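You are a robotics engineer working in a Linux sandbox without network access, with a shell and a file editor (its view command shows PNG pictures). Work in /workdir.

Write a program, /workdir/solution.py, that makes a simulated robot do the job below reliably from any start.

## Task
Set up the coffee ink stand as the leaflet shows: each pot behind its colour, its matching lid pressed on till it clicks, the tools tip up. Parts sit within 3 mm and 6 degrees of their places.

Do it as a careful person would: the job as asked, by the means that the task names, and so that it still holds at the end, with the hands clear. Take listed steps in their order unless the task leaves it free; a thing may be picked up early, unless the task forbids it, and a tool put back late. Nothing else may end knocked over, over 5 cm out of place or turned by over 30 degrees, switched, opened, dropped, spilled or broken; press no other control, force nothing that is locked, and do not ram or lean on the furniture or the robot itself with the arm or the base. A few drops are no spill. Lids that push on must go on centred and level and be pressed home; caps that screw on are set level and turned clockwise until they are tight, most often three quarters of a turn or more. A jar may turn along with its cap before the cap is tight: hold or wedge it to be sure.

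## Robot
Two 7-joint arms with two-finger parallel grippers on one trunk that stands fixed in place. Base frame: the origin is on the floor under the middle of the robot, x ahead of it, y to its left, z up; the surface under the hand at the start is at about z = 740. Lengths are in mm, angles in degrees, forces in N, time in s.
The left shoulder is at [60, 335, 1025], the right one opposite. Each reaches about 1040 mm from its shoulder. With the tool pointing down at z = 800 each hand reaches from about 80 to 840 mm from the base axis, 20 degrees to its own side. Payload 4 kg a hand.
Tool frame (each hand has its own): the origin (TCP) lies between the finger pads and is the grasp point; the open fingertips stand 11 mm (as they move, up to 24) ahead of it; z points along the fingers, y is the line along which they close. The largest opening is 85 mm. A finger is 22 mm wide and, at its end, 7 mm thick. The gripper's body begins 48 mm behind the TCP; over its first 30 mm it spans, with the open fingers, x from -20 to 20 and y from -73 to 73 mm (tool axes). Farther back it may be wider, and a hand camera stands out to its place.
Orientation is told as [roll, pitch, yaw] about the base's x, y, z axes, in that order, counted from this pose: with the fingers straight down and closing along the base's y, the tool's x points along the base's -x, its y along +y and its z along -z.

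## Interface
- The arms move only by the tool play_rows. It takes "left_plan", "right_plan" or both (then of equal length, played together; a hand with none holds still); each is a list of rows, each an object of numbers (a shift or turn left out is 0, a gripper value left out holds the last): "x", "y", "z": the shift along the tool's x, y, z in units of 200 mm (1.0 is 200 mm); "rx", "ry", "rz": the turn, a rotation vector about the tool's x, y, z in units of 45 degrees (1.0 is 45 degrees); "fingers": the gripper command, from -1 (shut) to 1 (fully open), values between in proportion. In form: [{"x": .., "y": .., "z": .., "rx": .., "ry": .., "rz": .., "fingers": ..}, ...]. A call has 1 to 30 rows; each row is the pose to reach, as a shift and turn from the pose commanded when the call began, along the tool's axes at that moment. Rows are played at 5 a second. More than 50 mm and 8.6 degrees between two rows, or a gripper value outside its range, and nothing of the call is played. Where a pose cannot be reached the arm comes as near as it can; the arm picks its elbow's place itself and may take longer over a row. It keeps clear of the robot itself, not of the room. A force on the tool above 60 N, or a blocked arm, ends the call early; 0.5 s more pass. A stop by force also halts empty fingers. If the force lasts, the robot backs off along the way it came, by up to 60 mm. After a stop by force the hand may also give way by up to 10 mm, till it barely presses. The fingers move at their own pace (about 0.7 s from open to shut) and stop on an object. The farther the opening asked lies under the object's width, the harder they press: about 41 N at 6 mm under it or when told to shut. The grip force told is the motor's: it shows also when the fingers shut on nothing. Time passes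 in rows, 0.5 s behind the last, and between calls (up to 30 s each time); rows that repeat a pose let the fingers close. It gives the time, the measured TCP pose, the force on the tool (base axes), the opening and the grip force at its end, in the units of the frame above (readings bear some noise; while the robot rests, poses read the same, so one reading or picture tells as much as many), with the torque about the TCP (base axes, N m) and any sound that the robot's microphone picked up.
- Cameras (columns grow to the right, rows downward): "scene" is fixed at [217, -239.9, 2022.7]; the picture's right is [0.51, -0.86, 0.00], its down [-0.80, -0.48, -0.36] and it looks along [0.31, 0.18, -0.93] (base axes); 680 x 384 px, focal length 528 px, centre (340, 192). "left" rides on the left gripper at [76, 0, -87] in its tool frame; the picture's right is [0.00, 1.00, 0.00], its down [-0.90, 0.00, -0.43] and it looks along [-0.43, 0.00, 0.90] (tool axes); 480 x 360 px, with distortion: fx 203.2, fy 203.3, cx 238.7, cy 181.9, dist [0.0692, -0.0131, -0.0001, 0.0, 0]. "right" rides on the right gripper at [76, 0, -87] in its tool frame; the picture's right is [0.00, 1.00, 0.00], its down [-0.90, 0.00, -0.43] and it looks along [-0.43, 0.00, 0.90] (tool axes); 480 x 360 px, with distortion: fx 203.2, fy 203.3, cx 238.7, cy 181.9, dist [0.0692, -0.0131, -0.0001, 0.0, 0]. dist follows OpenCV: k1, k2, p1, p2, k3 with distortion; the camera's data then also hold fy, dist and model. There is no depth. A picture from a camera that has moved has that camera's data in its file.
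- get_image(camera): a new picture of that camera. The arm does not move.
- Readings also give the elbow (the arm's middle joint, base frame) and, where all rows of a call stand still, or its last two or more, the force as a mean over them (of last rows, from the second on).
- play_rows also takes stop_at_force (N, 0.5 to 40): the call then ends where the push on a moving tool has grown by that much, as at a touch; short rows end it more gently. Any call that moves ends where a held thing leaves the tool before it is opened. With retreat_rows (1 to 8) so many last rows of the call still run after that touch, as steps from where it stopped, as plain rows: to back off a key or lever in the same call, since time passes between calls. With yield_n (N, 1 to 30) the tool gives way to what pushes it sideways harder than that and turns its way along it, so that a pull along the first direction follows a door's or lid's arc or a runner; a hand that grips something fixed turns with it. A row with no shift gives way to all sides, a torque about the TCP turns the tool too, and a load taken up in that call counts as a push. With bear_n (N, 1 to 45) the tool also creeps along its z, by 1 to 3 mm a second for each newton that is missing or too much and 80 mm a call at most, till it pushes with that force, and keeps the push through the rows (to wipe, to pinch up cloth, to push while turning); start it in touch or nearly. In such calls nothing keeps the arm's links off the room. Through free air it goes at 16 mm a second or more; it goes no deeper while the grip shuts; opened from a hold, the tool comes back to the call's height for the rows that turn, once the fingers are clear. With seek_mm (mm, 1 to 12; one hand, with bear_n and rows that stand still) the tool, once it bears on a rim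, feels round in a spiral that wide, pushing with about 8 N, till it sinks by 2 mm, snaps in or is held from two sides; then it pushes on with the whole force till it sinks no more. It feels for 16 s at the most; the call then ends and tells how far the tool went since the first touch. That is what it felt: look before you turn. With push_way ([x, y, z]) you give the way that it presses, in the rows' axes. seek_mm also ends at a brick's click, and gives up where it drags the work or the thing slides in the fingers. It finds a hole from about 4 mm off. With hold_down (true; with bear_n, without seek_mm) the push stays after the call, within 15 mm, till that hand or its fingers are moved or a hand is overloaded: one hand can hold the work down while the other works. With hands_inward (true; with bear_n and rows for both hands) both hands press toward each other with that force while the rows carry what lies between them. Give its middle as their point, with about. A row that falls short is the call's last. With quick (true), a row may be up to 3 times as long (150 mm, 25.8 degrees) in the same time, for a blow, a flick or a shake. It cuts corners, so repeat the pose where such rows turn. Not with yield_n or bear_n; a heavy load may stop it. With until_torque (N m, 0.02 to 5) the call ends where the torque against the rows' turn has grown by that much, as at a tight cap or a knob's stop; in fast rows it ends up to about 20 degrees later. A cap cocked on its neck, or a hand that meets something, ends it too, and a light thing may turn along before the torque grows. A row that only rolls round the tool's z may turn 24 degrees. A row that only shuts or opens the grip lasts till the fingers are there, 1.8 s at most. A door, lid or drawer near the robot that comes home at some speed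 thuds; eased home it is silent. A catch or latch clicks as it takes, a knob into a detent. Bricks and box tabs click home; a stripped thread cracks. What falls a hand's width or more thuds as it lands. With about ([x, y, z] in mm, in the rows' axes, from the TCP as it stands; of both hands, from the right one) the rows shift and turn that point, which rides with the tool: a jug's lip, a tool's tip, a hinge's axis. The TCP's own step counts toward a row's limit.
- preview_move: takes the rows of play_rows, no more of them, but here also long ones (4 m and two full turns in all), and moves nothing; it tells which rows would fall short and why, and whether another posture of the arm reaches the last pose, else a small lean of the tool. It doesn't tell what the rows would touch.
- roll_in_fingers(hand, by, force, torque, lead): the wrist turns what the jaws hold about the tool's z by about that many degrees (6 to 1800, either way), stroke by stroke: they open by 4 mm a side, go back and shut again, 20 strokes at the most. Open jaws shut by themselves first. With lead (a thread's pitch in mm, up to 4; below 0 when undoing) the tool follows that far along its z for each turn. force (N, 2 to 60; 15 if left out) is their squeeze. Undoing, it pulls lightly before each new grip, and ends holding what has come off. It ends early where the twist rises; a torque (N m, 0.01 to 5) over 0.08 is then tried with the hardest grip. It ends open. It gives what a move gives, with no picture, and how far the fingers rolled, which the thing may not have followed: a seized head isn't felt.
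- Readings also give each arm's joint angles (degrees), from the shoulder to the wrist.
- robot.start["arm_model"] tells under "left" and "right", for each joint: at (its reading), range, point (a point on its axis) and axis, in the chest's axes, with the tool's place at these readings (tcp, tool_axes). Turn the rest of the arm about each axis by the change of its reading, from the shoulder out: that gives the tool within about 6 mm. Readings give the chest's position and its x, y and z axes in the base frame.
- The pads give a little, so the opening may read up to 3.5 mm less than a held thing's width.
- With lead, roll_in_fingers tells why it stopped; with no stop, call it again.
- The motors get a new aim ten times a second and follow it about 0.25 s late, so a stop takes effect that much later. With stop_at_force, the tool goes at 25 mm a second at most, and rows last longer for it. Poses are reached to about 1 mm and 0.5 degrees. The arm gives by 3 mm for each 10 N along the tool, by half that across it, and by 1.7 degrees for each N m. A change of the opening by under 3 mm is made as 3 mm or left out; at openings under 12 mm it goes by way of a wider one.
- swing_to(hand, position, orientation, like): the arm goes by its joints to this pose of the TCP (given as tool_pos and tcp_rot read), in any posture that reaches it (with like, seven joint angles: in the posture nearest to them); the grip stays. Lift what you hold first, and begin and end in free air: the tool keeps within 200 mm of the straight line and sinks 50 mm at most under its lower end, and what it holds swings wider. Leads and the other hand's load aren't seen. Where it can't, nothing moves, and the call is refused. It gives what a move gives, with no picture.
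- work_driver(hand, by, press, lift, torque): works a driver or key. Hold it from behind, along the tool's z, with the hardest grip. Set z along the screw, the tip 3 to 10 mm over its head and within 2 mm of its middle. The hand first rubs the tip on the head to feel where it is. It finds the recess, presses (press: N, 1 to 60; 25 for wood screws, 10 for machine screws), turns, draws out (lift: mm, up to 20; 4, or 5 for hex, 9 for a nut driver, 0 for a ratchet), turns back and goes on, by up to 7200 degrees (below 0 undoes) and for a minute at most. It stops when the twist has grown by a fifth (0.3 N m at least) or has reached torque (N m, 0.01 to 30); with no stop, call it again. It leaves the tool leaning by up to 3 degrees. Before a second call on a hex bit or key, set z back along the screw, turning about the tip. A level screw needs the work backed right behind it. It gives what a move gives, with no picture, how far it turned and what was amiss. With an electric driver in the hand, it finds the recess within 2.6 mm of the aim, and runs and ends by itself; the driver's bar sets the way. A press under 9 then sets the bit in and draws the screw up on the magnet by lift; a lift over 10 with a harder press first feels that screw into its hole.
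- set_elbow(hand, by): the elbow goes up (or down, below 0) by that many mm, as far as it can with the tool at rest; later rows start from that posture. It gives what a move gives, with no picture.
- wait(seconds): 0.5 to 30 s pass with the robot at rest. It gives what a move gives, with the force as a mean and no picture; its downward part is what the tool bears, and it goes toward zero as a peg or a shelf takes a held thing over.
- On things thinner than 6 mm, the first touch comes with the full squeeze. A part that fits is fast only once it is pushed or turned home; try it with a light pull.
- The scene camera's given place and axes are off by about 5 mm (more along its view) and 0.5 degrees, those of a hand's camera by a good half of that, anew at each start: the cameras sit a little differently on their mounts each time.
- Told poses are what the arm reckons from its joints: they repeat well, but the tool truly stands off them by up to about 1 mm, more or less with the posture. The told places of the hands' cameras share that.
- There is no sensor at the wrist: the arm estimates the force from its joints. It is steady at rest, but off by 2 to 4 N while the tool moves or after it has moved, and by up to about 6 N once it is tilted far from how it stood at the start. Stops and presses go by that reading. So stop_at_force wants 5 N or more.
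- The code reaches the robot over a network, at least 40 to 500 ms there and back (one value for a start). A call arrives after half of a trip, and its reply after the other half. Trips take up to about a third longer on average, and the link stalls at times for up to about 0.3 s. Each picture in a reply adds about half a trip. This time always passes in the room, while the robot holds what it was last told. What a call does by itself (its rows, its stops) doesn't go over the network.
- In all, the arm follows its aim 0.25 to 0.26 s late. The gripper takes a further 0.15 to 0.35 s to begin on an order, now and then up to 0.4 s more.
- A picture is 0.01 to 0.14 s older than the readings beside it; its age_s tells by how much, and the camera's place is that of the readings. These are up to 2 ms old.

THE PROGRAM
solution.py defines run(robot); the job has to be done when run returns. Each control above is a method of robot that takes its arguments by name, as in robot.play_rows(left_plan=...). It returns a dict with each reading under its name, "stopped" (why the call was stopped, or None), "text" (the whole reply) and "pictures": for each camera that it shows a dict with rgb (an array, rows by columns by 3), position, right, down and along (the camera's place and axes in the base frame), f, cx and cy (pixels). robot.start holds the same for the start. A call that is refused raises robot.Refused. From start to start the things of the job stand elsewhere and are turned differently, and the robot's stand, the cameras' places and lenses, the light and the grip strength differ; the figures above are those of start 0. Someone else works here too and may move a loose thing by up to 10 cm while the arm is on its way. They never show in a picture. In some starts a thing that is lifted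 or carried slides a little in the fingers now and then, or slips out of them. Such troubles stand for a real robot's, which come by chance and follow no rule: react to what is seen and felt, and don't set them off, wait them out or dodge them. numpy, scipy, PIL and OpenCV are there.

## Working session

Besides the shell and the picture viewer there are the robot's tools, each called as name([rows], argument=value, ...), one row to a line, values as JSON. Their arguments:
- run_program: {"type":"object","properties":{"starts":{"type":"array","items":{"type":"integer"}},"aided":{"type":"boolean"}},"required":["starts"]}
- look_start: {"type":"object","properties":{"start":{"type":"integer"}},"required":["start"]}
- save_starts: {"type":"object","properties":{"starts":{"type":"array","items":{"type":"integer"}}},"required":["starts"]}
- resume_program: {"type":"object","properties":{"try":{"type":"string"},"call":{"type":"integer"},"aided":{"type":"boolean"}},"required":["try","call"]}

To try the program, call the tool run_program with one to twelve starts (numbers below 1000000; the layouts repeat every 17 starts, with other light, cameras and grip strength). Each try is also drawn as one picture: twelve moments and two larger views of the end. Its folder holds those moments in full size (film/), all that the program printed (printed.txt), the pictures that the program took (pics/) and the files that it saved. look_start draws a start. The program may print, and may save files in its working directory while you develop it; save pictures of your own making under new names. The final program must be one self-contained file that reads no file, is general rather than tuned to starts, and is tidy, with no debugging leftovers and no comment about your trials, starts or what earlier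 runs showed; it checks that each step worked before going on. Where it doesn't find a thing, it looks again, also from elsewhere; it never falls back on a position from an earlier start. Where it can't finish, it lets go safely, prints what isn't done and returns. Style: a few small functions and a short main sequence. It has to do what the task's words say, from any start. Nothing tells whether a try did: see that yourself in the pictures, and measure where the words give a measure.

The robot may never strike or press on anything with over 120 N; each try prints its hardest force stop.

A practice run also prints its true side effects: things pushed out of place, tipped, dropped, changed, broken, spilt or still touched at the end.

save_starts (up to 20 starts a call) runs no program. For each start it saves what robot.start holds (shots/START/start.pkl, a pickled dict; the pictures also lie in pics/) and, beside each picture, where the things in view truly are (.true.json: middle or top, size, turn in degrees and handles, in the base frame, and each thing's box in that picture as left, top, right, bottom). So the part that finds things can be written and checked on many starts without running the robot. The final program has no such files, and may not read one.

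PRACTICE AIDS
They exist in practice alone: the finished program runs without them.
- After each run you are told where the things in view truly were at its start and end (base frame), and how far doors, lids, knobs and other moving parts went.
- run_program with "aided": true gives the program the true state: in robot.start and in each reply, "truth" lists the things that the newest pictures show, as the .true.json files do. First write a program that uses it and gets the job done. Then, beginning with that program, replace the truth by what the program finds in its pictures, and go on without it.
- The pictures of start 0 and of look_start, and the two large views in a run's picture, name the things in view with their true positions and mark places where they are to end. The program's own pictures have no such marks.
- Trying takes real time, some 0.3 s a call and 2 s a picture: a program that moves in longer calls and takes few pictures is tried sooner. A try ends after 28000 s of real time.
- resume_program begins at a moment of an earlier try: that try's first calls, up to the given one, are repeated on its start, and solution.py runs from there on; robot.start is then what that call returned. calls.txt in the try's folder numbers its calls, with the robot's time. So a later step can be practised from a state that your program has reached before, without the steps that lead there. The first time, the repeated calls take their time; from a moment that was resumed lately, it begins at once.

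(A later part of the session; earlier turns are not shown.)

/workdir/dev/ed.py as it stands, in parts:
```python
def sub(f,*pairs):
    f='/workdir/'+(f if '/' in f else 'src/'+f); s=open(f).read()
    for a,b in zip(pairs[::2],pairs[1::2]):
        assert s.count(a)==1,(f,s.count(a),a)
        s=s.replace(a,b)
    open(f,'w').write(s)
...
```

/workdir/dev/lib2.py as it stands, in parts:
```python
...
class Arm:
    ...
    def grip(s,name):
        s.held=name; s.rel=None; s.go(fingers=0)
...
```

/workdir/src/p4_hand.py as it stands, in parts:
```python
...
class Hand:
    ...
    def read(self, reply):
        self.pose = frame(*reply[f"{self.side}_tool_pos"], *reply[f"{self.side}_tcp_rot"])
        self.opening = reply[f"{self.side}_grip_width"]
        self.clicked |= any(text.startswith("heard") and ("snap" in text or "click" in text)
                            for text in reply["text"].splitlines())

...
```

```bash
cd /workdir && cat src/p7_fallen.py; cat dev/build.sh dev/drop.py dev/wrap.py dev/_x.py | head -150
```

```text
# ---------------------------------------------------------------- long parts that have fallen

FINGERTIP = 24.6    # ahead of the TCP, with the fingers nearly shut
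OVERHEAD = [(-50, 90, 10), (-50, -60, 30), (0, -20, 120), (0, 100, 180), (0, 0, 65)]   # x, y, yaw
# The hand as boxes: height over the fingertips at which each begins, its ends in x, its y beyond the opening.
HAND_BULK = np.array([(0, -11, 11, 8), (40, -19, 19, 35), (60, -20, 20, 52), (85, -38, 38, 62), (92, -112, 68, 20)])


def spine_of(hand, part):
    """A frame in the middle of a long part, with z along it and x down when it lies; and the part's length."""
    if part.kind is RAIL_KIND:
        return frame(z=5, pitch=90, yaw=90 * hand.sign), 216
    return frame(z=part.kind.height / 2), part.kind.height


def pointing(place, direction):
    x, y, z = direction
    return frame(*place, pitch=np.degrees(np.arctan2(np.hypot(x, y), z)), yaw=np.degrees(np.arctan2(y, x)))


def lies_flat(hand, part, pose):
    middle = inv(hand.base) @ pose @ spine_of(hand, part)[0]
    return abs(middle[2, 3] - part.kind.thickness / 2) < 3 and abs(lean_of(middle) - 90) < 3


def fit_flat(hand, part, pose, views):
    """Measures a long part as lying flat on the mat."""
    spine, _ = spine_of(hand, part)
    middle = inv(hand.base) @ pose @ spine
    pose = hand.base @ pointing((*middle[:2, 3], part.kind.thickness / 2), (*middle[:2, 2], 0)) @ inv(spine)
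    upright = abs(spine[:3, 0]).round()
    return fit(part.shape, pose, views, 4 * np.r_[1 - upright, upright])


def fit_fallen(hand, part, pose, views):
    """Measures a long part: which way round it is, and whether it lies flat or is propped up."""
    spine, length = spine_of(hand, part)
    along = np.outer(span(-length / 2, length / 2, 3), spine[:3, 2])
    fits = []
    for roll in (0, 180):
        guess, _ = best_match(part.shape, [pose @ spine @ frame(roll=roll) @ inv(spine)], along, views)
        for _ in range(2):
            guess = fit(part.shape, guess, views, [4, 4, 4, 4, 4, 0 if part.shape.walls else 4])
        fits += [(guess, 0.2 * min((guess @ spine)[2, 2], 0)), (fit_flat(hand, part, guess, views), 0.15)]

    def merit(guess, bonus):
        axis = apply(guess @ spine, grid(0, 0, span(-length / 2, length / 2, 3)))
        return bonus + np.mean([agreement(part.shape, guess, view) + 0.7 * view.shows("white", view.pixels(axis)).mean()
                                for view in views])

    return max(fits, key=lambda candidate: merit(*candidate))[0]


def match_lying(hand, part, place, views):
    """Tries the part along lines through thin things of its colour. Gives its pose, or None."""
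    colour, (spine, length) = part.shape.spots[0][0], spine_of(hand, part)
    for view in views:
        view.bridge_glints(colour)
    speck = Shape([(colour, np.zeros((1, 3))), ("not " + colour, arc(25, 0, step=30))], [])
    points = grid(place[0] + span(-150, 150, 3), place[1] + span(-150, 150, 3), hand.base[2, 3] + span(2, 122, 4))
    points = points[likeness(speck, frame(), points, views) > 0.72]
    for _ in range(5):
        pairs = np.random.default_rng(0).choice(points, (5000, 2)) if len(points) else []
        poses = [pointing(start, end - start) @ inv(spine) for start, end in pairs if 0.3 < norm(end - start) / length < 1]
        if not poses:
            break
        pose, _ = best_match(part.shape, poses[:500], np.outer(span(-length / 2, length / 2, 4), spine[:3, 2]), views)
        pose = fit_fallen(hand, part, pose, views)
        clearest = sorted(views, key=lambda view: agreement(part.shape, pose, view))[-3:]
        standing = abs(lean_of(pose @ spine) - 90) > (60 if part.kind is POST_KIND else 84)
        if confirmed(part.shape, pose, clearest) and not standing:
            return pose
        points = points[norm((points - place_of(pose @ spine))[:, :2], axis=1) > 30]
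    return None


def look_down(hand, part, place):
    """Looks at a place from above, from all round. Gives the part's sighting if it lies there."""
    hand.swing_over(frame(*place, yaw=hand.sign * 30))
    views = []
    for x, y, yaw in OVERHEAD:
        hand.travel(place[0] + x, place[1] + hand.sign * y, pitch=0, yaw=hand.sign * yaw)
        views.append(hand.look())
    pose = match_lying(hand, part, place, views)
    return None if pose is None else (pose, views)


def find_fallen(hands, part):
    """Searches the mat for a part that lies on its side."""
    for (x, y), hand in product(((90, 50), (60, 240), (60, 430), (-170, 130)), hands):
        take_turn(hands, hand)
        sighting = look_down(hand, part, apply(hand.base, np.array([x, hand.sign * y, 0])))
        if sighting:
            return look_down(hand, part, place_of(sighting[0] @ spine_of(hand, part)[0])) or sighting
    return None


def obstacles_near(hand, part, pose, views, done):
    """Points, in the base's frame, of the parts that are in place and of whatever else hides the mat."""
    spine, length = spine_of(hand, part)
    middle, heights = inv(hand.base) @ pose @ spine, span(6, 198, 4)
    points = grid(middle[0, 3] + span(-160, 160, 4), middle[1, 3] + span(-160, 160, 4), heights)
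    solid = ~np.any([view.shows("mat", view.pixels(apply(hand.base, points))) for view in views], 0)
    mat = points[~solid & (points[:, 2] == heights[0]), :2]
    hidden = np.logical_and.accumulate(solid.reshape(-1, len(heights)), 1) * heights
    tops = np.repeat(hidden.max(1), len(heights))
    tops = np.maximum(np.minimum(tops, BASE_HEIGHT), np.where((abs(points[:, :2]) < (68, 130)).all(1), 0, tops - 30))
    _, across, along = apply(inv(middle), points).T
    solid = (points[:, 2] <= tops) & ((abs(across) > part.kind.width / 2 + 5) | (abs(along) > length / 2 + 5))
    solid &= ((points[:, :2] > mat.min(0, initial=1e4) + 8) & (points[:, :2] < mat.max(0, initial=-1e4) - 8)).all(1)
    for other in done:
        reach = (16, 110) if other.kind is RAIL_KIND else other.kind.width / 2 + 2
        offsets = points - place_of(other.seat)
        solid |= (abs(offsets[:, :2]) < reach).all(1) & (offsets[:, 2] < other.kind.height + 2)
    underside = middle[2, 3] - abs(middle[2, 2]) * length / 2 - part.kind.thickness / 2
    return points[solid & (points[:, 2] > underside + 3)]


def clearance(goal, opening, obstacles):
    x, y, z = (apply(inv(goal), obstacles) + (0, 0, FINGERTIP)).T[..., None]
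    low, back, front, side = HAND_BULK.T
    return np.max([low - z, back - x, x - front, abs(y) - side - opening / 2], 0).min(initial=99)


def approaches(hand, part, pose):
    """Ways to deal with a fallen part, each as an action and the hand's pose in the part's frame."""
    spine, length = spine_of(hand, part)
    if lies_flat(hand, part, pose) or lean_of(pose @ spine) < 60:
        aslant = frame(z=part.kind.grip[0] - 5, pitch=-45) @ frame(z=FINGERTIP)
        yield "take", grip_on(hand, part, pose) if part.kind is RAIL_KIND else aslant
    for along in span(-0.3, 0.3, 0.075) * length:
        for pitch, turn in product((-45, -70, -90, -110), (0, 180)):
            yield "shift", spine @ frame(4, 0, along, pitch=pitch) @ frame(z=FINGERTIP, yaw=turn)
        for pitch, turn in product((-70, -90, -110), (-90, 90)):
            yield "drag", spine @ frame(z=along, pitch=pitch) @ frame(z=FINGERTIP, yaw=turn)


def symmetries(part):
    spins = [frame(yaw=spin) for spin in ((0, 90, 180, 270) if part.shape.walls else (0,))]
    return spins + [frame(z=part.kind.height, roll=180) @ spin for spin in spins if part.kind is POST_KIND]


def strain(hand, goal):
    """How far, in degrees, the hand must lean and twist to get there; infinite where the arm cannot."""
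    if lean_of(goal) > 55 or hand.sign * goal[1, 3] < -100 or not np.allclose(hand.within_reach(goal), goal):
        return np.inf
    twist = abs(angles_of(frame(yaw=-hand.sign * 90) @ goal)[2])
    return lean_of(goal) + twist if twist < 105 else np.inf


def plan_approach(hands, part, pose, obstacles):
    """The most useful approach for which a hand has room and reach: hand, action, the part's pose, grip."""
    plans = []
    for hand, symmetry in product(hands, symmetries(part)):
        lying = hand.base @ inv(hands[0].base) @ pose @ symmetry
        for action, grip in approaches(hand, part, lying):
            goal = raised(lying @ grip, 4)
            cost = strain(hand, goal) / 40 + norm(place_of(grip) - place_of(spine_of(hand, part)[0])) / 20
            if cost < np.inf:
                room = clearance(inv(hand.base) @ goal, 0 if action == "drag" else part.kind.width + 8, obstacles)
                merit = {"take": 200, "shift": 100, "drag": 0}[action] + min(room, 6) + (hand is hands[0]) - cost
                if room > (8 if action == "take" else 0):
                    plans.append((merit, hand, action, lying, grip))
    if not plans:
        raise Trouble(f"the {part.name} lies where the fingers cannot get at it")
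    return max(plans, key=lambda plan: plan[0])[1:]


def reach_down(hand, goal):
    """Lowers the hand to the goal, or till it meets what lies under it."""
    if hand.move(goal, step=3, touch=5):
        hand.move(raised(goal, hand.pose[2, 3] - goal[2, 3] + 0.5))


def drag(hand, part, pose, grip, obstacles):
    """Presses on the part with shut fingers and draws it sideways, away from its nearest neighbour."""
    spine, length = spine_of(hand, part)
    _, across, along = apply(inv(pose @ spine) @ hand.base, obstacles).T
    away = -np.sign(min(across[abs(along) < length / 2], key=abs, default=1)) * (pose @ spine)[:2, 1]
    hand.move(raised(pose @ grip, 40), opening=0)
    reach_down(hand, raised(pose @ grip, -4))
    hand.rise(-3)
    hand.move(frame(*30 * away) @ hand.aim, step=4, touch=15)
    hand.rise(30)
    return place_of(frame(*20 * away) @ pose @ spine)


def pinch(hand, part, pose, grip):
    """Grips a fallen part, lifts it free and gives its pose in the hand's frame."""
    hand.move(raised(pose @ grip, 40), opening=part.kind.width + 22)
    if lies_flat(hand, part, pose):
        pose = fit_flat(hand, part, pose, [hand.look()])
    hand.settle(raised(pose @ grip, 35), opening=part.kind.width + 8)
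    middle = pose @ spine_of(hand, part)[0]
    reach_down(hand, raised(pose @ grip, -7 if abs(middle[2, 2]) < 0.3 else 0))
    hand.fingers(0)
    if hand.opening < 4:
        let_go(hand, part)
        raise Trouble(f"the fingers did not get the {part.name}")
    hold = inv(hand.pose) @ pose
    way_out = middle[:3, 2] * np.sign(middle[2, 2]) * 70 if abs(middle[2, 2]) > 0.75 else (0, 0, 30)
    hand.move(hand.within_reach(frame(*way_out) @ hand.aim), step=15)
    return hold


def lay_by(hand):
    """A place beside the stand that is free once the pots and lids are on it."""
    return hand.base @ frame(10, hand.sign * 240, 4)


def lying_aside(hand, part, hold):
    """The hand's pose at which the held part lies in the lay-by, its tip towards the shoulder if the wrist allows."""
    grip = inv(hold @ spine_of(hand, part)[0])
    return lay_by(hand) @ frame(pitch=90, yaw=hand.sign * (120 if grip[1, 1] > 0 else 215)) @ grip


def lay_aside(hand, part, hold):
    goal = lying_aside(hand, part, hold)
    hand.swing_over(goal)
    hand.move(raised(goal, 40))
    reach_down(hand, goal)
    let_go(hand, part)
    return place_of(lay_by(hand))


def retrieve(hands, part, done, sighting):
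    """Takes a fallen part to its seat. Where it lies awkwardly, drags it clear or lays it in the open first."""
    for _ in range(12):
        obstacles = obstacles_near(hands[0], part, *sighting, done)
        hand, action, pose, grip = plan_approach(hands, part, sighting[0], obstacles)
        take_turn(hands, hand)
        hand.swing_over(pose @ grip)
        hold = None if action == "drag" else pinch(hand, part, pose, grip)
        if action == "take":
            try:
                hand.swing_over(lying_aside(hand, part, hold))
                hand.swing_over(lay_by(hand) @ inv(hold))
                deliver(hand, part, hold)
                return let_go(hand, part)
            except Trouble:
                if not holds(hand, part):
                    raise
        place = drag(hand, part, pose, grip, obstacles) if action == "drag" else lay_aside(hand, part, hold)
        sighting = look_down(hand, part, place)
        if not sighting:
            break
    raise Trouble(f"the {part.name} could not be taken up")


#!/bin/bash
cd /workdir
cat src/p[1-9]_*.py > solution.py
if [ "$1" != clean ]; then cat dev/wrap.py $1 >> solution.py; fi
python3 -m py_compile solution.py && wc -l solution.py

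# ======== development only: let go of parts on purpose
_D=dict(count=None,n={},rng=None)
def _arm(h,part,*a,**k):
    if _D['rng'] is None: _D['rng']=np.random.default_rng(int(abs(h.pose[0,3])*1000)+globals().get('_SEED',0))
    _D['count']=None
    if _D['n'].get(part.name,0)<_TIMES and any(w in part.name for w in _WHICH): _D['n'][part.name]=_D['n'].get(part.name,0)+1; _D['count']=_D['rng'].choice([1,2,2,2,3] if _D['n'][part.name]==1 else [2,2,3])
_before('deliver',_arm)
_move0=Hand.move
def _dropmove(h,goal,*a,**k):
    if _D['count'] is not None and _S['held']:
        if _D['count']==0:
            _D['count']=None; s=_D['rng'].uniform(0,.85); mid=h.aim.copy(); mid[:3,3]+=s*(goal[:3,3]-mid[:3,3])
            _move0(h,mid); _S['held']=None; log('  DROP at',place_of(inv(h.base)@mid))
            try: _move0(h,goal if _D['rng'].random()<.6 else mid,opening=h.opening+25,step=25)
            finally: _move0(h,h.aim,dwell=4); _move0(h,h.aim,opening=0)
            raise Trouble('dropped on purpose')
        _D['count']-=1
    return _move0(h,goal,*a,**k)
Hand.move=_dropmove
def print(*a,**k):
    if 'file' not in k: log('PRINT',*a)
    if 'file' in k or 'looking again' not in a[0]: _print(*a,**k)


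# ======== development wrapper: logging only
import pickle, traceback, functools
np.set_printoptions(suppress=True,precision=1,linewidth=200)
_LOG=open('log.txt','w'); _S=dict(n=0,t=0,truth={},held=None,rel=None,part=None,hands=None,pics={},recs=[])
def log(*a): print(f"[{_S['n']} {_S['t']:.0f}s]",*a,file=_LOG,flush=True)
def six(P): return None if P is None else np.r_[place_of(P),angles_of(P)]
class _Spy:
    def __init__(s,r): s.r=r; s.start=r.start; s.Refused=r.Refused
    def __getattr__(s,name):
        def call(**kw):
            _S['n']+=1
            try: r=getattr(s.r,name)(**kw)
            except s.Refused as e: log('REFUSED',name,str(e)[:200]); raise
            _S['t']=r.get('t',_S['t']); _S['last']=r
            if r.get('truth'): _S['truth']=r['truth']
            if name!='get_image':
                side=kw.get('hand') or ('left' if 'left_plan' in kw else 'right')
                ex=[l[:150] for l in r['text'].split('\n') if l and not l.startswith(('t:','left_','right_','chest','left joints','right joints')) and 'as was asked' not in l]
                if ex: log('  msg',side,r.get(side+'_tool_pos'),ex)
                if _S['held'] and r.get('truth') and side+'_tool_pos' in r:
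                    H=frame(*r[side+'_tool_pos'],*r[side+'_tcp_rot']); c=[t for t in r['truth'] if _S['held'] in t['name'].split()[-1]]
                    if c:
                        t=min(c,key=lambda t:norm(t['centre']-place_of(H)))
                        Y=frame(*place_of(H),yaw=angles_of(H)[2])
                        rel=np.r_[apply(inv(Y),np.array(t['centre'])),t['tilt'],r[side+'_grip_width']]
                        if _S['rel'] is None: _S['rel']=rel; _S['t0']=r['t']
                        if abs(rel-_S['rel']).max()>2.2: log('  SLIP',_S['held'],f"{r['t']-_S['t0']:.1f}s after grip, at",place_of(H),'change',rel-_S['rel'],'now',t['centre'],t['tilt'],t['yaw'],'touch' if 'stop_at_force' in kw else ''); _S['rel']=rel
            return r
        return call
def _after(name,fn,owner=None):
    old=getattr(owner,name) if owner else globals()[name]
    @functools.wraps(old)
    def new(*a,**k):
        r=old(*a,**k); fn(r,*a,**k); return r
    setattr(owner,name,new) if owner else globals().__setitem__(name,new)
def _before(name,fn,owner=None):
    old=getattr(owner,name) if owner else globals()[name]
    def new(*a,**k):
        fn(*a,**k); return old(*a,**k)
    setattr(owner,name,new) if owner else globals().__setitem__(name,new)
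def _tr(part,P):
    c=[t for t in _S['truth'] if part.name.split()[-1]==t['name'].split()[-1]]
    if not c: return ''
    t=min(c,key=lambda t:norm(t['centre']-place_of(P))); return f"true-this {np.r_[t['centre'][:2],t['foot_top_z'][0]]-place_of(P)} tilt {t['tilt']}"
def _look(v,h):
    v.n=_S['n']; _S['pics'][v.n]=dict(side=h.side,mount=h.mount,balance=h.balance,pose=h.pose,opening=h.opening,base=h.base,truth=_S['truth'],part=_S['part'])
_after('look',_look,Hand)
def _bm(r,shape,poses,shifts,views): _S['bm']=r; len(views)==1 and len(shifts)>5000 and log('  match',six(r[0])[[0,1,2,5]],round(r[1],2))
_after('best_match',_bm)
_after('measure_seat',lambda r,h,part,v:log('  sight',v.n,six(inv(h.base@part.seat)@r),round(agreement(part.onto.shape,r@inv(part.seat)@part.onto.seat,v),2)))
_before('still_right',lambda h,p,d:p.name=='black lid' and log('== final'))
def _me(r,shape,pose,views):
    log('  confirm',r,[v.n for v in views],'score',round(likeness(shape,pose,np.zeros((1,3)),views)[0],2),place_of(pose),[round(float(agreement(shape,pose,v)),2) for v in views])
_after('confirmed',_me)
_after('calibrate',lambda r,h:log('calib',h.side,six(h.base),six(h.mount),h.balance*100))
_after('read_labels',lambda r,h:log('labels',r))
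def _in(hands,part,done,s=None): _S['part']=part.name; _S['hands']=hands; log('==',part.name)
_before('install',_in)
def _pk(r,h,part,*a): log('  picked',h.side,six(h.pose@r),'w',h.opening,'f',_S['last'].get(h.side+'_finger_force'),_tr(part,h.pose@r)); _S['held']=part.name.split()[-1]; _S['rel']=None; _S['hold0']=r
_after('pick',_pk)
def _fi(h,opening,**k):
    if opening>0: _S['held']=None
_before('fingers',_fi,Hand)
_after('regauge',lambda r,h,part,hold,v:log('  hold',six(inv(_S['hold0'])@r),round(agreement(part.shape.between(0,90),h.pose@r,v),2)))
def _ins(h,part,hold,seat): _S['pics'][max(_S['pics'])].update(seat=seat,hold=hold); _S['seat']=seat; _S['hold']=hold
_before('insert',_ins)
def _ri(r,h,height,**k):
    if k.get('touch') and height<0: log('  down',k['touch'],r,place_of(inv(_S['seat'])@h.pose@_S['hold']) if _S['held'] else place_of(h.pose),'F',_S['last'][h.side+'_force'])
_after('rise',_ri,Hand)
_after('sits_right',lambda r,part,o:_S.__setitem__('off',o))
_after('inspect',lambda r,h,part:log('  SEAT',part.name,six(_S['off']) if r[1] else None,r[0],_tr(part,h.base@part.seat)))
def _dl(h,part,hold): _S['held']=part.name.split()[-1]; _S['rel']=None; _S['hold0']=hold; log('  deliver',h.side,six(hold),'w',h.opening)
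_before('deliver',_dl)
def _tl(part,P,h):
    c=[t for t in _S['truth'] if part.name.split()[-1]==t['name'].split()[-1] and (t['tilt']>5 or part.name=='rail')]
    if not c: return 'no truth'
    t=c[0]; m=apply(inv(h.base),np.array(t['centre']))
    return f"true {m} tilt {t['tilt']} yaw {t['yaw']}"+('' if P is None else f" err {place_of(P@frame(z=part.kind.height/2))-t['centre']} lean {lean_of(P):.1f} head {np.degrees(np.arctan2(*(P@spine_of(h,part)[0])[1::-1,2])):.0f}")
def _ml(r,h,part,place,views): log('  lying',h.side,[v.n for v in views][0],_tl(part,r,h)); _S['pics'][views[0].n].update(lying=r,place=place,group=[v.n for v in views])
_after('match_lying',_ml)
_after('plan_approach',lambda r,hs,part,pose,ob:log('  PLAN',r[0].side,r[1],six(inv(r[0].base)@r[2]@r[3])))
_after('reach_down',lambda r,h,goal:log('  reached',place_of(h.pose)-place_of(goal),'F',_S['last'][h.side+'_force']))
import sys as _sys
_MV=open('moves.txt','w')
def _mv(r,h,goal,*a,**k):
    f=_sys._getframe(2); names=[]
    while f and len(names)<3:
        if f.f_code.co_name!='new': names.append(f.f_code.co_name)
        f=f.f_back
    print(_S['n'],h.side[0],'<'.join(names),k.get('touch') or '','STOP' if r else '',np.r_[place_of(h.pose)-place_of(h.aim)],angles_of(h.pose@inv(h.aim)).round(2).tolist(),file=_MV,flush=True)
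_after('move',_mv,Hand)
_run=run
_print=print
def print(*a,**k):
    if 'file' not in k: log('PRINT',*a)
    _print(*a,**k)
def run(robot):
    try: _run(_Spy(robot))
    except Exception: log(traceback.format_exc()); _print(traceback.format_exc()[-100:])
    log('end'); pickle.dump(_S['pics'],open('pics.pkl','wb'))
_WHICH=('post','rail','pen','brush','fork'); _TIMES=1

# ======== development only: let go of parts on purpose
_D=dict(count=None,n={},rng=None)
def _arm(h,part,*a,**k):
    if _D['rng'] is None: _D['rng']=np.random.default_rng(int(abs(h.pose[0,3])*1000)+globals().get('_SEED',0))
    _D['count']=None
    if _D['n'].get(part.name,0)<_TIMES and any(w in part.name for w in _WHICH): _D['n'][part.name]=_D['n'].get(part.name,0)+1; _D['count']=_D['rng'].choice([1,2,2,2,3] if _D['n'][part.name]==1 else [2,2,3])
_before('deliver',_arm)
_move0=Hand.move
def _dropmove(h,goal,*a,**k):
    if _D['count'] is not None and _S['held']:
        if _D['count']==0:
            _D['count']=None; s=_D['rng'].uniform(0,.85); mid=h.aim.copy(); mid[:3,3]+=s*(goal[:3,3]-mid[:3,3])
            _move0(h,mid); _S['held']=None; log('  DROP at',place_of(inv(h.base)@mid))
            try: _move0(h,goal if _D['rng'].random()<.6 else mid,opening=h.opening+25,step=25)
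            finally: _move0(h,h.aim,dwell=4); _move0(h,h.aim,opening=0)
            raise Trouble('dropped on purpose')
        _D['count']-=1
    return _move0(h,goal,*a,**k)
```

```bash
cd /workdir && ls && ls -d */ && ls tries 2>/dev/null | tail -8; cat dev/rec2.sh dev/rec.sh; cat dev/summ.py dev/ed.py
```

```text
__pycache__
dev
pics
runs
shots
solution.py
src
start0
v
__pycache__/
dev/
pics/
runs/
shots/
src/
start0/
v/
#!/bin/bash
for d in /workdir/runs/$1*; do echo "--- ${d##*/}"; /workdir/dev/rec.sh ${d##*/} "down" 250 | grep -v "no truth\|thud'\]$" | sed -E 's/ F \[.*//; s/^\[([0-9]+) [0-9]+s\]/\1/; s/; looking again//; s/the commanded pose.*//; s/approached as far as the arm can//' | awk '{k=$2$5$6$7$8$NF; if($2=="lying" && $(NF-1)=="yaw"){m++; if(m>1) next} else m=0; print}' | cut -c1-150 | head -${2:-60}; done
#!/bin/bash
sed -n '/== right post/,$p' /workdir/runs/$1/log.txt | grep -E "==|DROP|lying|PLAN|reached|PRINT|REFUSED|Error|SLIP|msg|${2:-XXXX}" | grep -v "dropped on purpose" | sed 's/  */ /g' | cut -c1-${3:-190}
import sys,re,glob
for d in sorted(glob.glob(f'/workdir/runs/{sys.argv[1]}*'),key=lambda d:int(d.split('start')[-1])):
    L=open(d+'/log.txt').read().split('\n'); part=''; out=[]; downs={}; ok=set()
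    for l in L:
        if '== ' in l: part=l.split('== ')[1]
        if '  down 7' in l: downs[part]=downs.get(part,0)+1
        if 'SEAT' in l and ' True' in l: ok.add(part)
        if 'SEAT fork' in l and 'None' not in l: downs['forklooks']=downs.get('forklooks',0)+1; continue
        if any(k in l for k in ('PRINT','SLIP','REFUSED','Error','Trouble:')) or ('SEAT' in l and ' True' not in l) or ('msg' in l and "['heard: snap']" not in l): out.append(f'   {part}: '+re.sub(r'\s+',' ',l)[:165])
    print(d.split('/')[-1],'seated',len(ok),L[-2][:20],{k:v for k,v in downs.items() if v>1})
    n=int(sys.argv[2]) if len(sys.argv)>2 else 6
    for o in out[:n]: print(o)
    if len(out)>n: print('   ...',len(out))
def sub(f,*pairs):
    f='/workdir/'+(f if '/' in f else 'src/'+f); s=open(f).read()
    for a,b in zip(pairs[::2],pairs[1::2]):
        assert s.count(a)==1,(f,s.count(a),a)
        s=s.replace(a,b)
    open(f,'w').write(s)
def cut(f,start,end,new):
    f='/workdir/'+(f if '/' in f else 'src/'+f); s=open(f).read()
    i=s.index(start); j=s.index(end,i+1) if end else len(s)
    open(f,'w').write(s[:i]+new+s[j:])
```

```bash
cd /workdir && dev/rec2.sh 031 2000 | sed -n '/== fork/,/---/p' | cut -c1-200 | grep -v '^.*lying' | tail -40
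```

```text
2260 reached [ 0.4 -0.1 8.6]
2266 reached [1.3 0.4 0.5]
2280 PLAN right shift [ 10.4 -239.4 22.1 0. 0. -35. ]
2287 reached [ 0. -0.1 8.8]
2293 reached [0.1 0.9 0. ]
2307 PLAN right shift [ 9.3 -239.5 22.1 0. 0. -34.7]
2315 reached [-0.2 0.2 8.8]
2321 reached [-0.2 0.4 0.6]
2335 PLAN right shift [ 9.6 -238.9 22.1 0. 0. -34.6]
2345 reached [-0.5 0. 9.1]
2351 reached [0.2 0.8 0.6]
2365 PLAN right shift [ 8.7 -239.3 22.1 0. 0. -34.5]
2375 reached [ 0.5 -0.3 8.8]
2381 reached [-0.1 -0.8 -0.6]
2395 PLAN right shift [ 9.1 -241.7 22.1 0. 0. -34.9]
2402 reached [0.3 0.3 8.6]
2408 reached [ 0.3 -0.2 0.2]
2422 PLAN right shift [ 9.9 -240.1 22.1 0. 0. -35. ]
2432 reached [0.5 0.4 8.6]
2438 reached [-0. 0.5 0.3]
2452 PLAN right shift [ 9.7 -238.8 22.1 0. 0. -35.2]
2462 reached [-0.2 -0.6 8.8]
2468 reached [ 0.2 0.2 -0.2]
2482 PLAN right shift [ 9. -240.2 22.1 0. 0. -35.6]
2492 reached [ 0.1 -1. 8.9]
2498 reached [ 0.9 -1. -0.4]
2512 PRINT fork: the fork could not be taken up
2526 PRINT Stopped: the fork could not be put in its place.
2527 PRINT Not in place: fork.
--- 031_start20
2126 == fork
2168 DROP at [ 71.1 -21.2 213. ]
2345 PRINT fork: the fork was not found
2422 PRINT fork: the fork lies where the fingers cannot get at it
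2486 PRINT fork: the fork lies where the fingers cannot get at it
2550 PRINT fork: the fork lies where the fingers cannot get at it
2726 PRINT fork: the fork was not found
2790 PRINT fork: the fork lies where the fingers cannot get at it
2804 PRINT Stopped: the fork could not be put in its place.
2805 PRINT Not in place: fork.
```

```bash
cd /workdir && cat dev/st.py; ls dev runs | tr '\n' ' ' | cut -c1-2500; sed -n '1336,1342p' runs/031_start19/calls.txt | cut -c1-150
```

```text
import re,glob,sys,collections,numpy as np
np.set_printoptions(precision=2,suppress=True,linewidth=200)
R=collections.defaultdict(lambda:collections.defaultdict(list))
vec=lambda s:np.array(list(map(float,s.replace(',',' ').split())))
for d in [d for a in sys.argv[1:] for d in glob.glob(f'/workdir/runs/{a}*')]:
    base={}
    for l in open(d+'/log.txt'):
        v=re.findall(r'\[([-\d. ,]+)\]',l)
        if 'calib' in l: base[l.split()[3]]=vec(v[0])
        if '== ' in l: k=l.split()[-1]; seen=set(); R[k]['tries'].append(0)
        def first(key,val):
            if key not in seen: seen.add(key); R[k][key].append(val)
        if 'picked' in l and len(v)>1:
            b=base[l.split()[3]]; first('true-pick',vec(v[1])+[b[0]-565,b[1]-round(b[1]/50)*50,b[2]-749])
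        if ' sight' in l: first('sight',np.r_[vec(v[0])[:2],float(l.split()[-1])])
        if ' hold' in l: h=vec(v[0])[:3]
        if 'down 7' in l: first('hold',h); R[k]['tries'][-1]+=1
for k,r in R.items():
    if k=='final': continue
    print(k.ljust(6),np.bincount(r['tries']),*[f'{key} {np.median(r[key],0)}±{np.std(r[key],0)}' for key in ('true-pick','hold','sight') if r[key]],'minagree',np.min(r['sight'],0)[2])
dev: _state.py _x.py aided1.py build.sh c1.py c2.py d0.py d1.py d10.py d2.py d3.py d4.py d5.py d6.py d7.py d8.py d9.py drop.py ed.py lib0.py lib1.py lib2.py m1.py m2.py m3.py mont.py mounts.pkl pm.py rec.sh rec2.sh res.sh sec.sh solution_027.py src_027 st.py summ.py t0.py t1.py t2.py t3.py vis0.py wrap.py x1.py x2.py x3.py  runs: 002_start1 003_start1 004_start1 005_start1 006_start3 007_start3 008_start3 009_start3 010_start3 011_start0 011_start11 011_start14 011_start2 011_start5 011_start8 012_start14 012_start8 013_start1 013_start14 013_start3 013_start8 014_start1 015_start1 015_start3 015_start4 015_start6 015_start7 015_start9 016_start1 017_start7 018_start1 018_start3 018_start6 018_start9 019_start1 020_start1 021_start10 021_start12 021_start13 021_start15 021_start16 021_start25 021_start42 021_start8 022_start12 023_start12 024_start10 025_start17 025_start18 025_start19 025_start20 025_start21 025_start22 025_start23 025_start24 026_start17 026_start18 026_start20 026_start27 027_start100 027_start101 027_start102 027_start103 028_start17 028_start18 028_start20 029_start17 029_start18 029_start20 030_start17 030_start18 030_start20 031_start18 031_start19 031_start20 
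1336 2069.1 s play_rows
1337 2070.4 s play_rows
1338 2072.6 s play_rows
1339 2073.7 s swing_to
1340 2075.2 s play_rows
1341 2075.5 s get_image
1342 2077.5 s play_rows
```

```bash
cd /workdir && cat dev/d0.py; ls runs/031_start19 runs/031_start20; ls runs/031_start20/pics | tail -12
```

```text
exec(open('/workdir/dev/t0.py').read())
import json,types
for f in sorted(glob.glob('/workdir/src/p[4-9]_*.py')): exec(compile(open(f).read(),f,'exec'))
_C={}
def V(run,n):
    d=f'/workdir/runs/{run}'
    if run not in _C: _C[run]=load(d+'/pics.pkl')
    e=_C[run][n]; f=sorted(glob.glob(d+'/pics/*.png'),key=lambda f:int(f.split('/')[-1].split('_')[0]))[list(_C[run]).index(n)-len(_C[run])][:-4]
    pic=json.load(open(f+'.json')); pic['rgb']=cv2.imread(f+'.png')[...,::-1]
    v=View(pic,types.SimpleNamespace(**e)); v.e=e; v.n=n; return v
PARTS={p.name:p for p in leaflet_steps(dict(zip(INKS,POCKET_YS)))}
def groups(shape,pose,views):
    return [(c,[round(float(v.shows(c,v.pixels(apply(pose,turned(p,eye_bearing(shape,pose,np.zeros(3),v))))).mean()),2) for v in views]) for c,p in shape.spots]
def crop(v,shape,P,z,sc=5,size=(320,320)): return draw(v,[(shape,P)] if shape else [],sc=sc,crop=(apply(P,np.array([0,0,z])),size))
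def H(e):
    h=Hand.__new__(Hand); h.__dict__.update(e); h.sign=1 if h.side=='left' else -1; h.shoulder=np.array([60,335*h.sign,1025.]); return h
def G(run,n):
    v=V(run,n); vs=[V(run,k) for k in v.e['group']]; return H(v.e),vs,v.e['place'],v.e['lying']
def DONE(name): L=list(PARTS.values()); return L[:L.index(PARTS[name])]
def hmap(ob,c):
    im=np.zeros((90,90))
    for x,y,z in ob:
        i,j=int(45-(x-c[0])/4+.5),int(45-(y-c[1])/4+.5); im[i,j]=max(im[i,j],z)
    return cv2.resize(cv2.applyColorMap((im*1.5).astype(np.uint8),cv2.COLORMAP_JET),(480,360),interpolation=0)
runs/031_start19:
calls.txt
film
film.png
log.txt
moves.txt
pics
pics.pkl
printed.txt
solution.py

runs/031_start20:
calls.txt
film
film.png
log.txt
moves.txt
pics
pics.pkl
printed.txt
solution.py
972_right.json
972_right.png
984_right.json
984_right.png
986_right.json
986_right.png
988_right.json
988_right.png
990_right.json
990_right.png
992_right.json
992_right.png
```

```bash
cd /workdir && cat dev/res.sh dev/_state.py | cut -c1-400; df -h /workdir | tail -1; grep -n "calib\|labels" runs/031_start19/log.txt
```

```text
#!/bin/bash
# res.sh run experiment.py : builds solution.py for resume_program; experiment defines exp(robot,hands,parts)
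cd /workdir
python3 - "$1" > dev/_state.py <<'P'
import sys,pickle
d=pickle.load(open(f'/workdir/runs/{sys.argv[1]}/pics.pkl','rb')); st={}
for n,e in d.items():
    if e['part']: st.setdefault(e['side'],{k:e[k].tolist() for k in ('mount','balance','base')})
print('_ST=',st)
print('''
def _run(robot):
    robot.start=dict(robot.wait(seconds=0.5)); robot.start['pictures']={s:robot.r.get_image(camera=s)['pictures'][s] for s in ('left','right')}
    hands=[Hand(robot,s) for s in ('left','right')]
    for h in hands:
        for k,v in _ST[h.side].items(): setattr(h,k,np.array(v))
    exp(robot,hands,{p.name:p for p in leaflet_steps(dict(zip(INKS,POCKET_YS)))})
''')
P
cat $2 >> dev/_state.py; dev/build.sh dev/_state.py
_ST= {'left': {'mount': [[0.9999770460557522, 0.0029767377430487047, 0.006086574900637544, -1.1608410762933483], [-0.003005283880493637, 0.9999845034895573, 0.004686261787532263, 0.04505531933513347], [-0.006072530807629282, -0.0047044461047767655, 0.9999704958429712, 3.8279726961393257], [0.0, 0.0, 0.0, 1.0]], 'balance': [0.9784027864378664, 1.0040282703958379, 1.0175689431662958], 'base': [[0.99

def _run(robot):
    robot.start=dict(robot.wait(seconds=0.5)); robot.start['pictures']={s:robot.r.get_image(camera=s)['pictures'][s] for s in ('left','right')}
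    hands=[Hand(robot,s) for s in ('left','right')]
    for h in hands:
        for k,v in _ST[h.side].items(): setattr(h,k,np.array(v))
    exp(robot,hands,{p.name:p for p in leaflet_steps(dict(zip(INKS,POCKET_YS)))})

def exp(robot,hands,parts):
    hand=hands[0]; fork=parts['fork']; take_turn(hands,hand)
    heights = span(78, 138, 4)
    FP=Shape([("white", grid([-0.7, 0.7], 0, heights)), ("not white", grid([-4, 4], 0, heights))],[grid(face, 0, heights) for face in (-1.7, 1.7)])
    def st():
        v=hand.look()
        g,s=best_match(FP,[seat@frame(pitch=l) for l in span(-8,8,.5)],grid(span(-2,2,.5),0,0),[v])
        o=inv(seat)@fit(FP,g,[v],[1,0,0,0,2,0],(3,2))
        return '%.1f/%.1f'%tuple(apply(o,grid(0,0,[76,140]))[:,0])
    pinch = frame(z=128, yaw=90 * hand.sign)
    grip = hand.base @ fork.seat @ pinch
    hand.travel(*place_of(grip)[:2], pitch=0, yaw=angles_of(grip)[2])
    hand.move(raised(grip, 55), opening=50)
    seat=measure_seat(hand, fork, hand.look()); grip = seat @ pinch
    hand.settle(grip, step=5, touch=10)
    for pinched,gap in [(0,4.5)]*2+[(1,4.5),(0,4.5),(0,4.5),(0,5),(0,5.5),(0,6),(0,7),(1,4),(0,4),(0,3.5),(1,5),(1,5),(1,4.5),(1,4.5)]:
        hand.fingers(12)
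        if pinched:
            hand.fingers(0)
            hand.settle(raised(grip, 3), place_of(inv(pinch)))
            hand.settle(grip, place_of(inv(pinch)))
            hand.fingers(12)
        o=six(inv(seat)@hand.pose@inv(pinch))
        hand.fingers(gap, dwell=8); w=hand.opening; f=_S['last']['left_finger_force']
        hand.fingers(50); robot.wait(seconds=1)
        log(pinched,gap,w,f,o[[0,2,4]].round(2).tolist(),st(),[(t['centre'][0],t['tilt']) for t in _S['truth'] if 'fork' in t['name']])
/dev/vda        252G  5.6G   76G   7% /
3:[17 24s] calib right [565.4  -0.9 748.5   0.   -0.   -0.1] [-0.4  2.6 -4.8 -0.1  0.  -0. ] [102.3 102.2  95.5]
4:[31 46s] calib left [564.5   0.2 748.5  -0.   -0.1   0.1] [-0.1 -2.5  3.  -0.4  0.2 -0.3] [100.6 100.6  98.8]
5:[33 48s] labels {'black': -82.5, 'red': -27.5, 'orange': 27.5, 'yellow': 82.5}
```

```bash
cd /workdir && python3 - <<'E'
exec(open('dev/ed.py').read())
sub('p7_fallen.py','(120 if grip[1, 1] > 0 else 215)','(120 if grip[1, 1] > 0 else 185)')
E
dev/build.sh
```

```text
1264 solution.py
```

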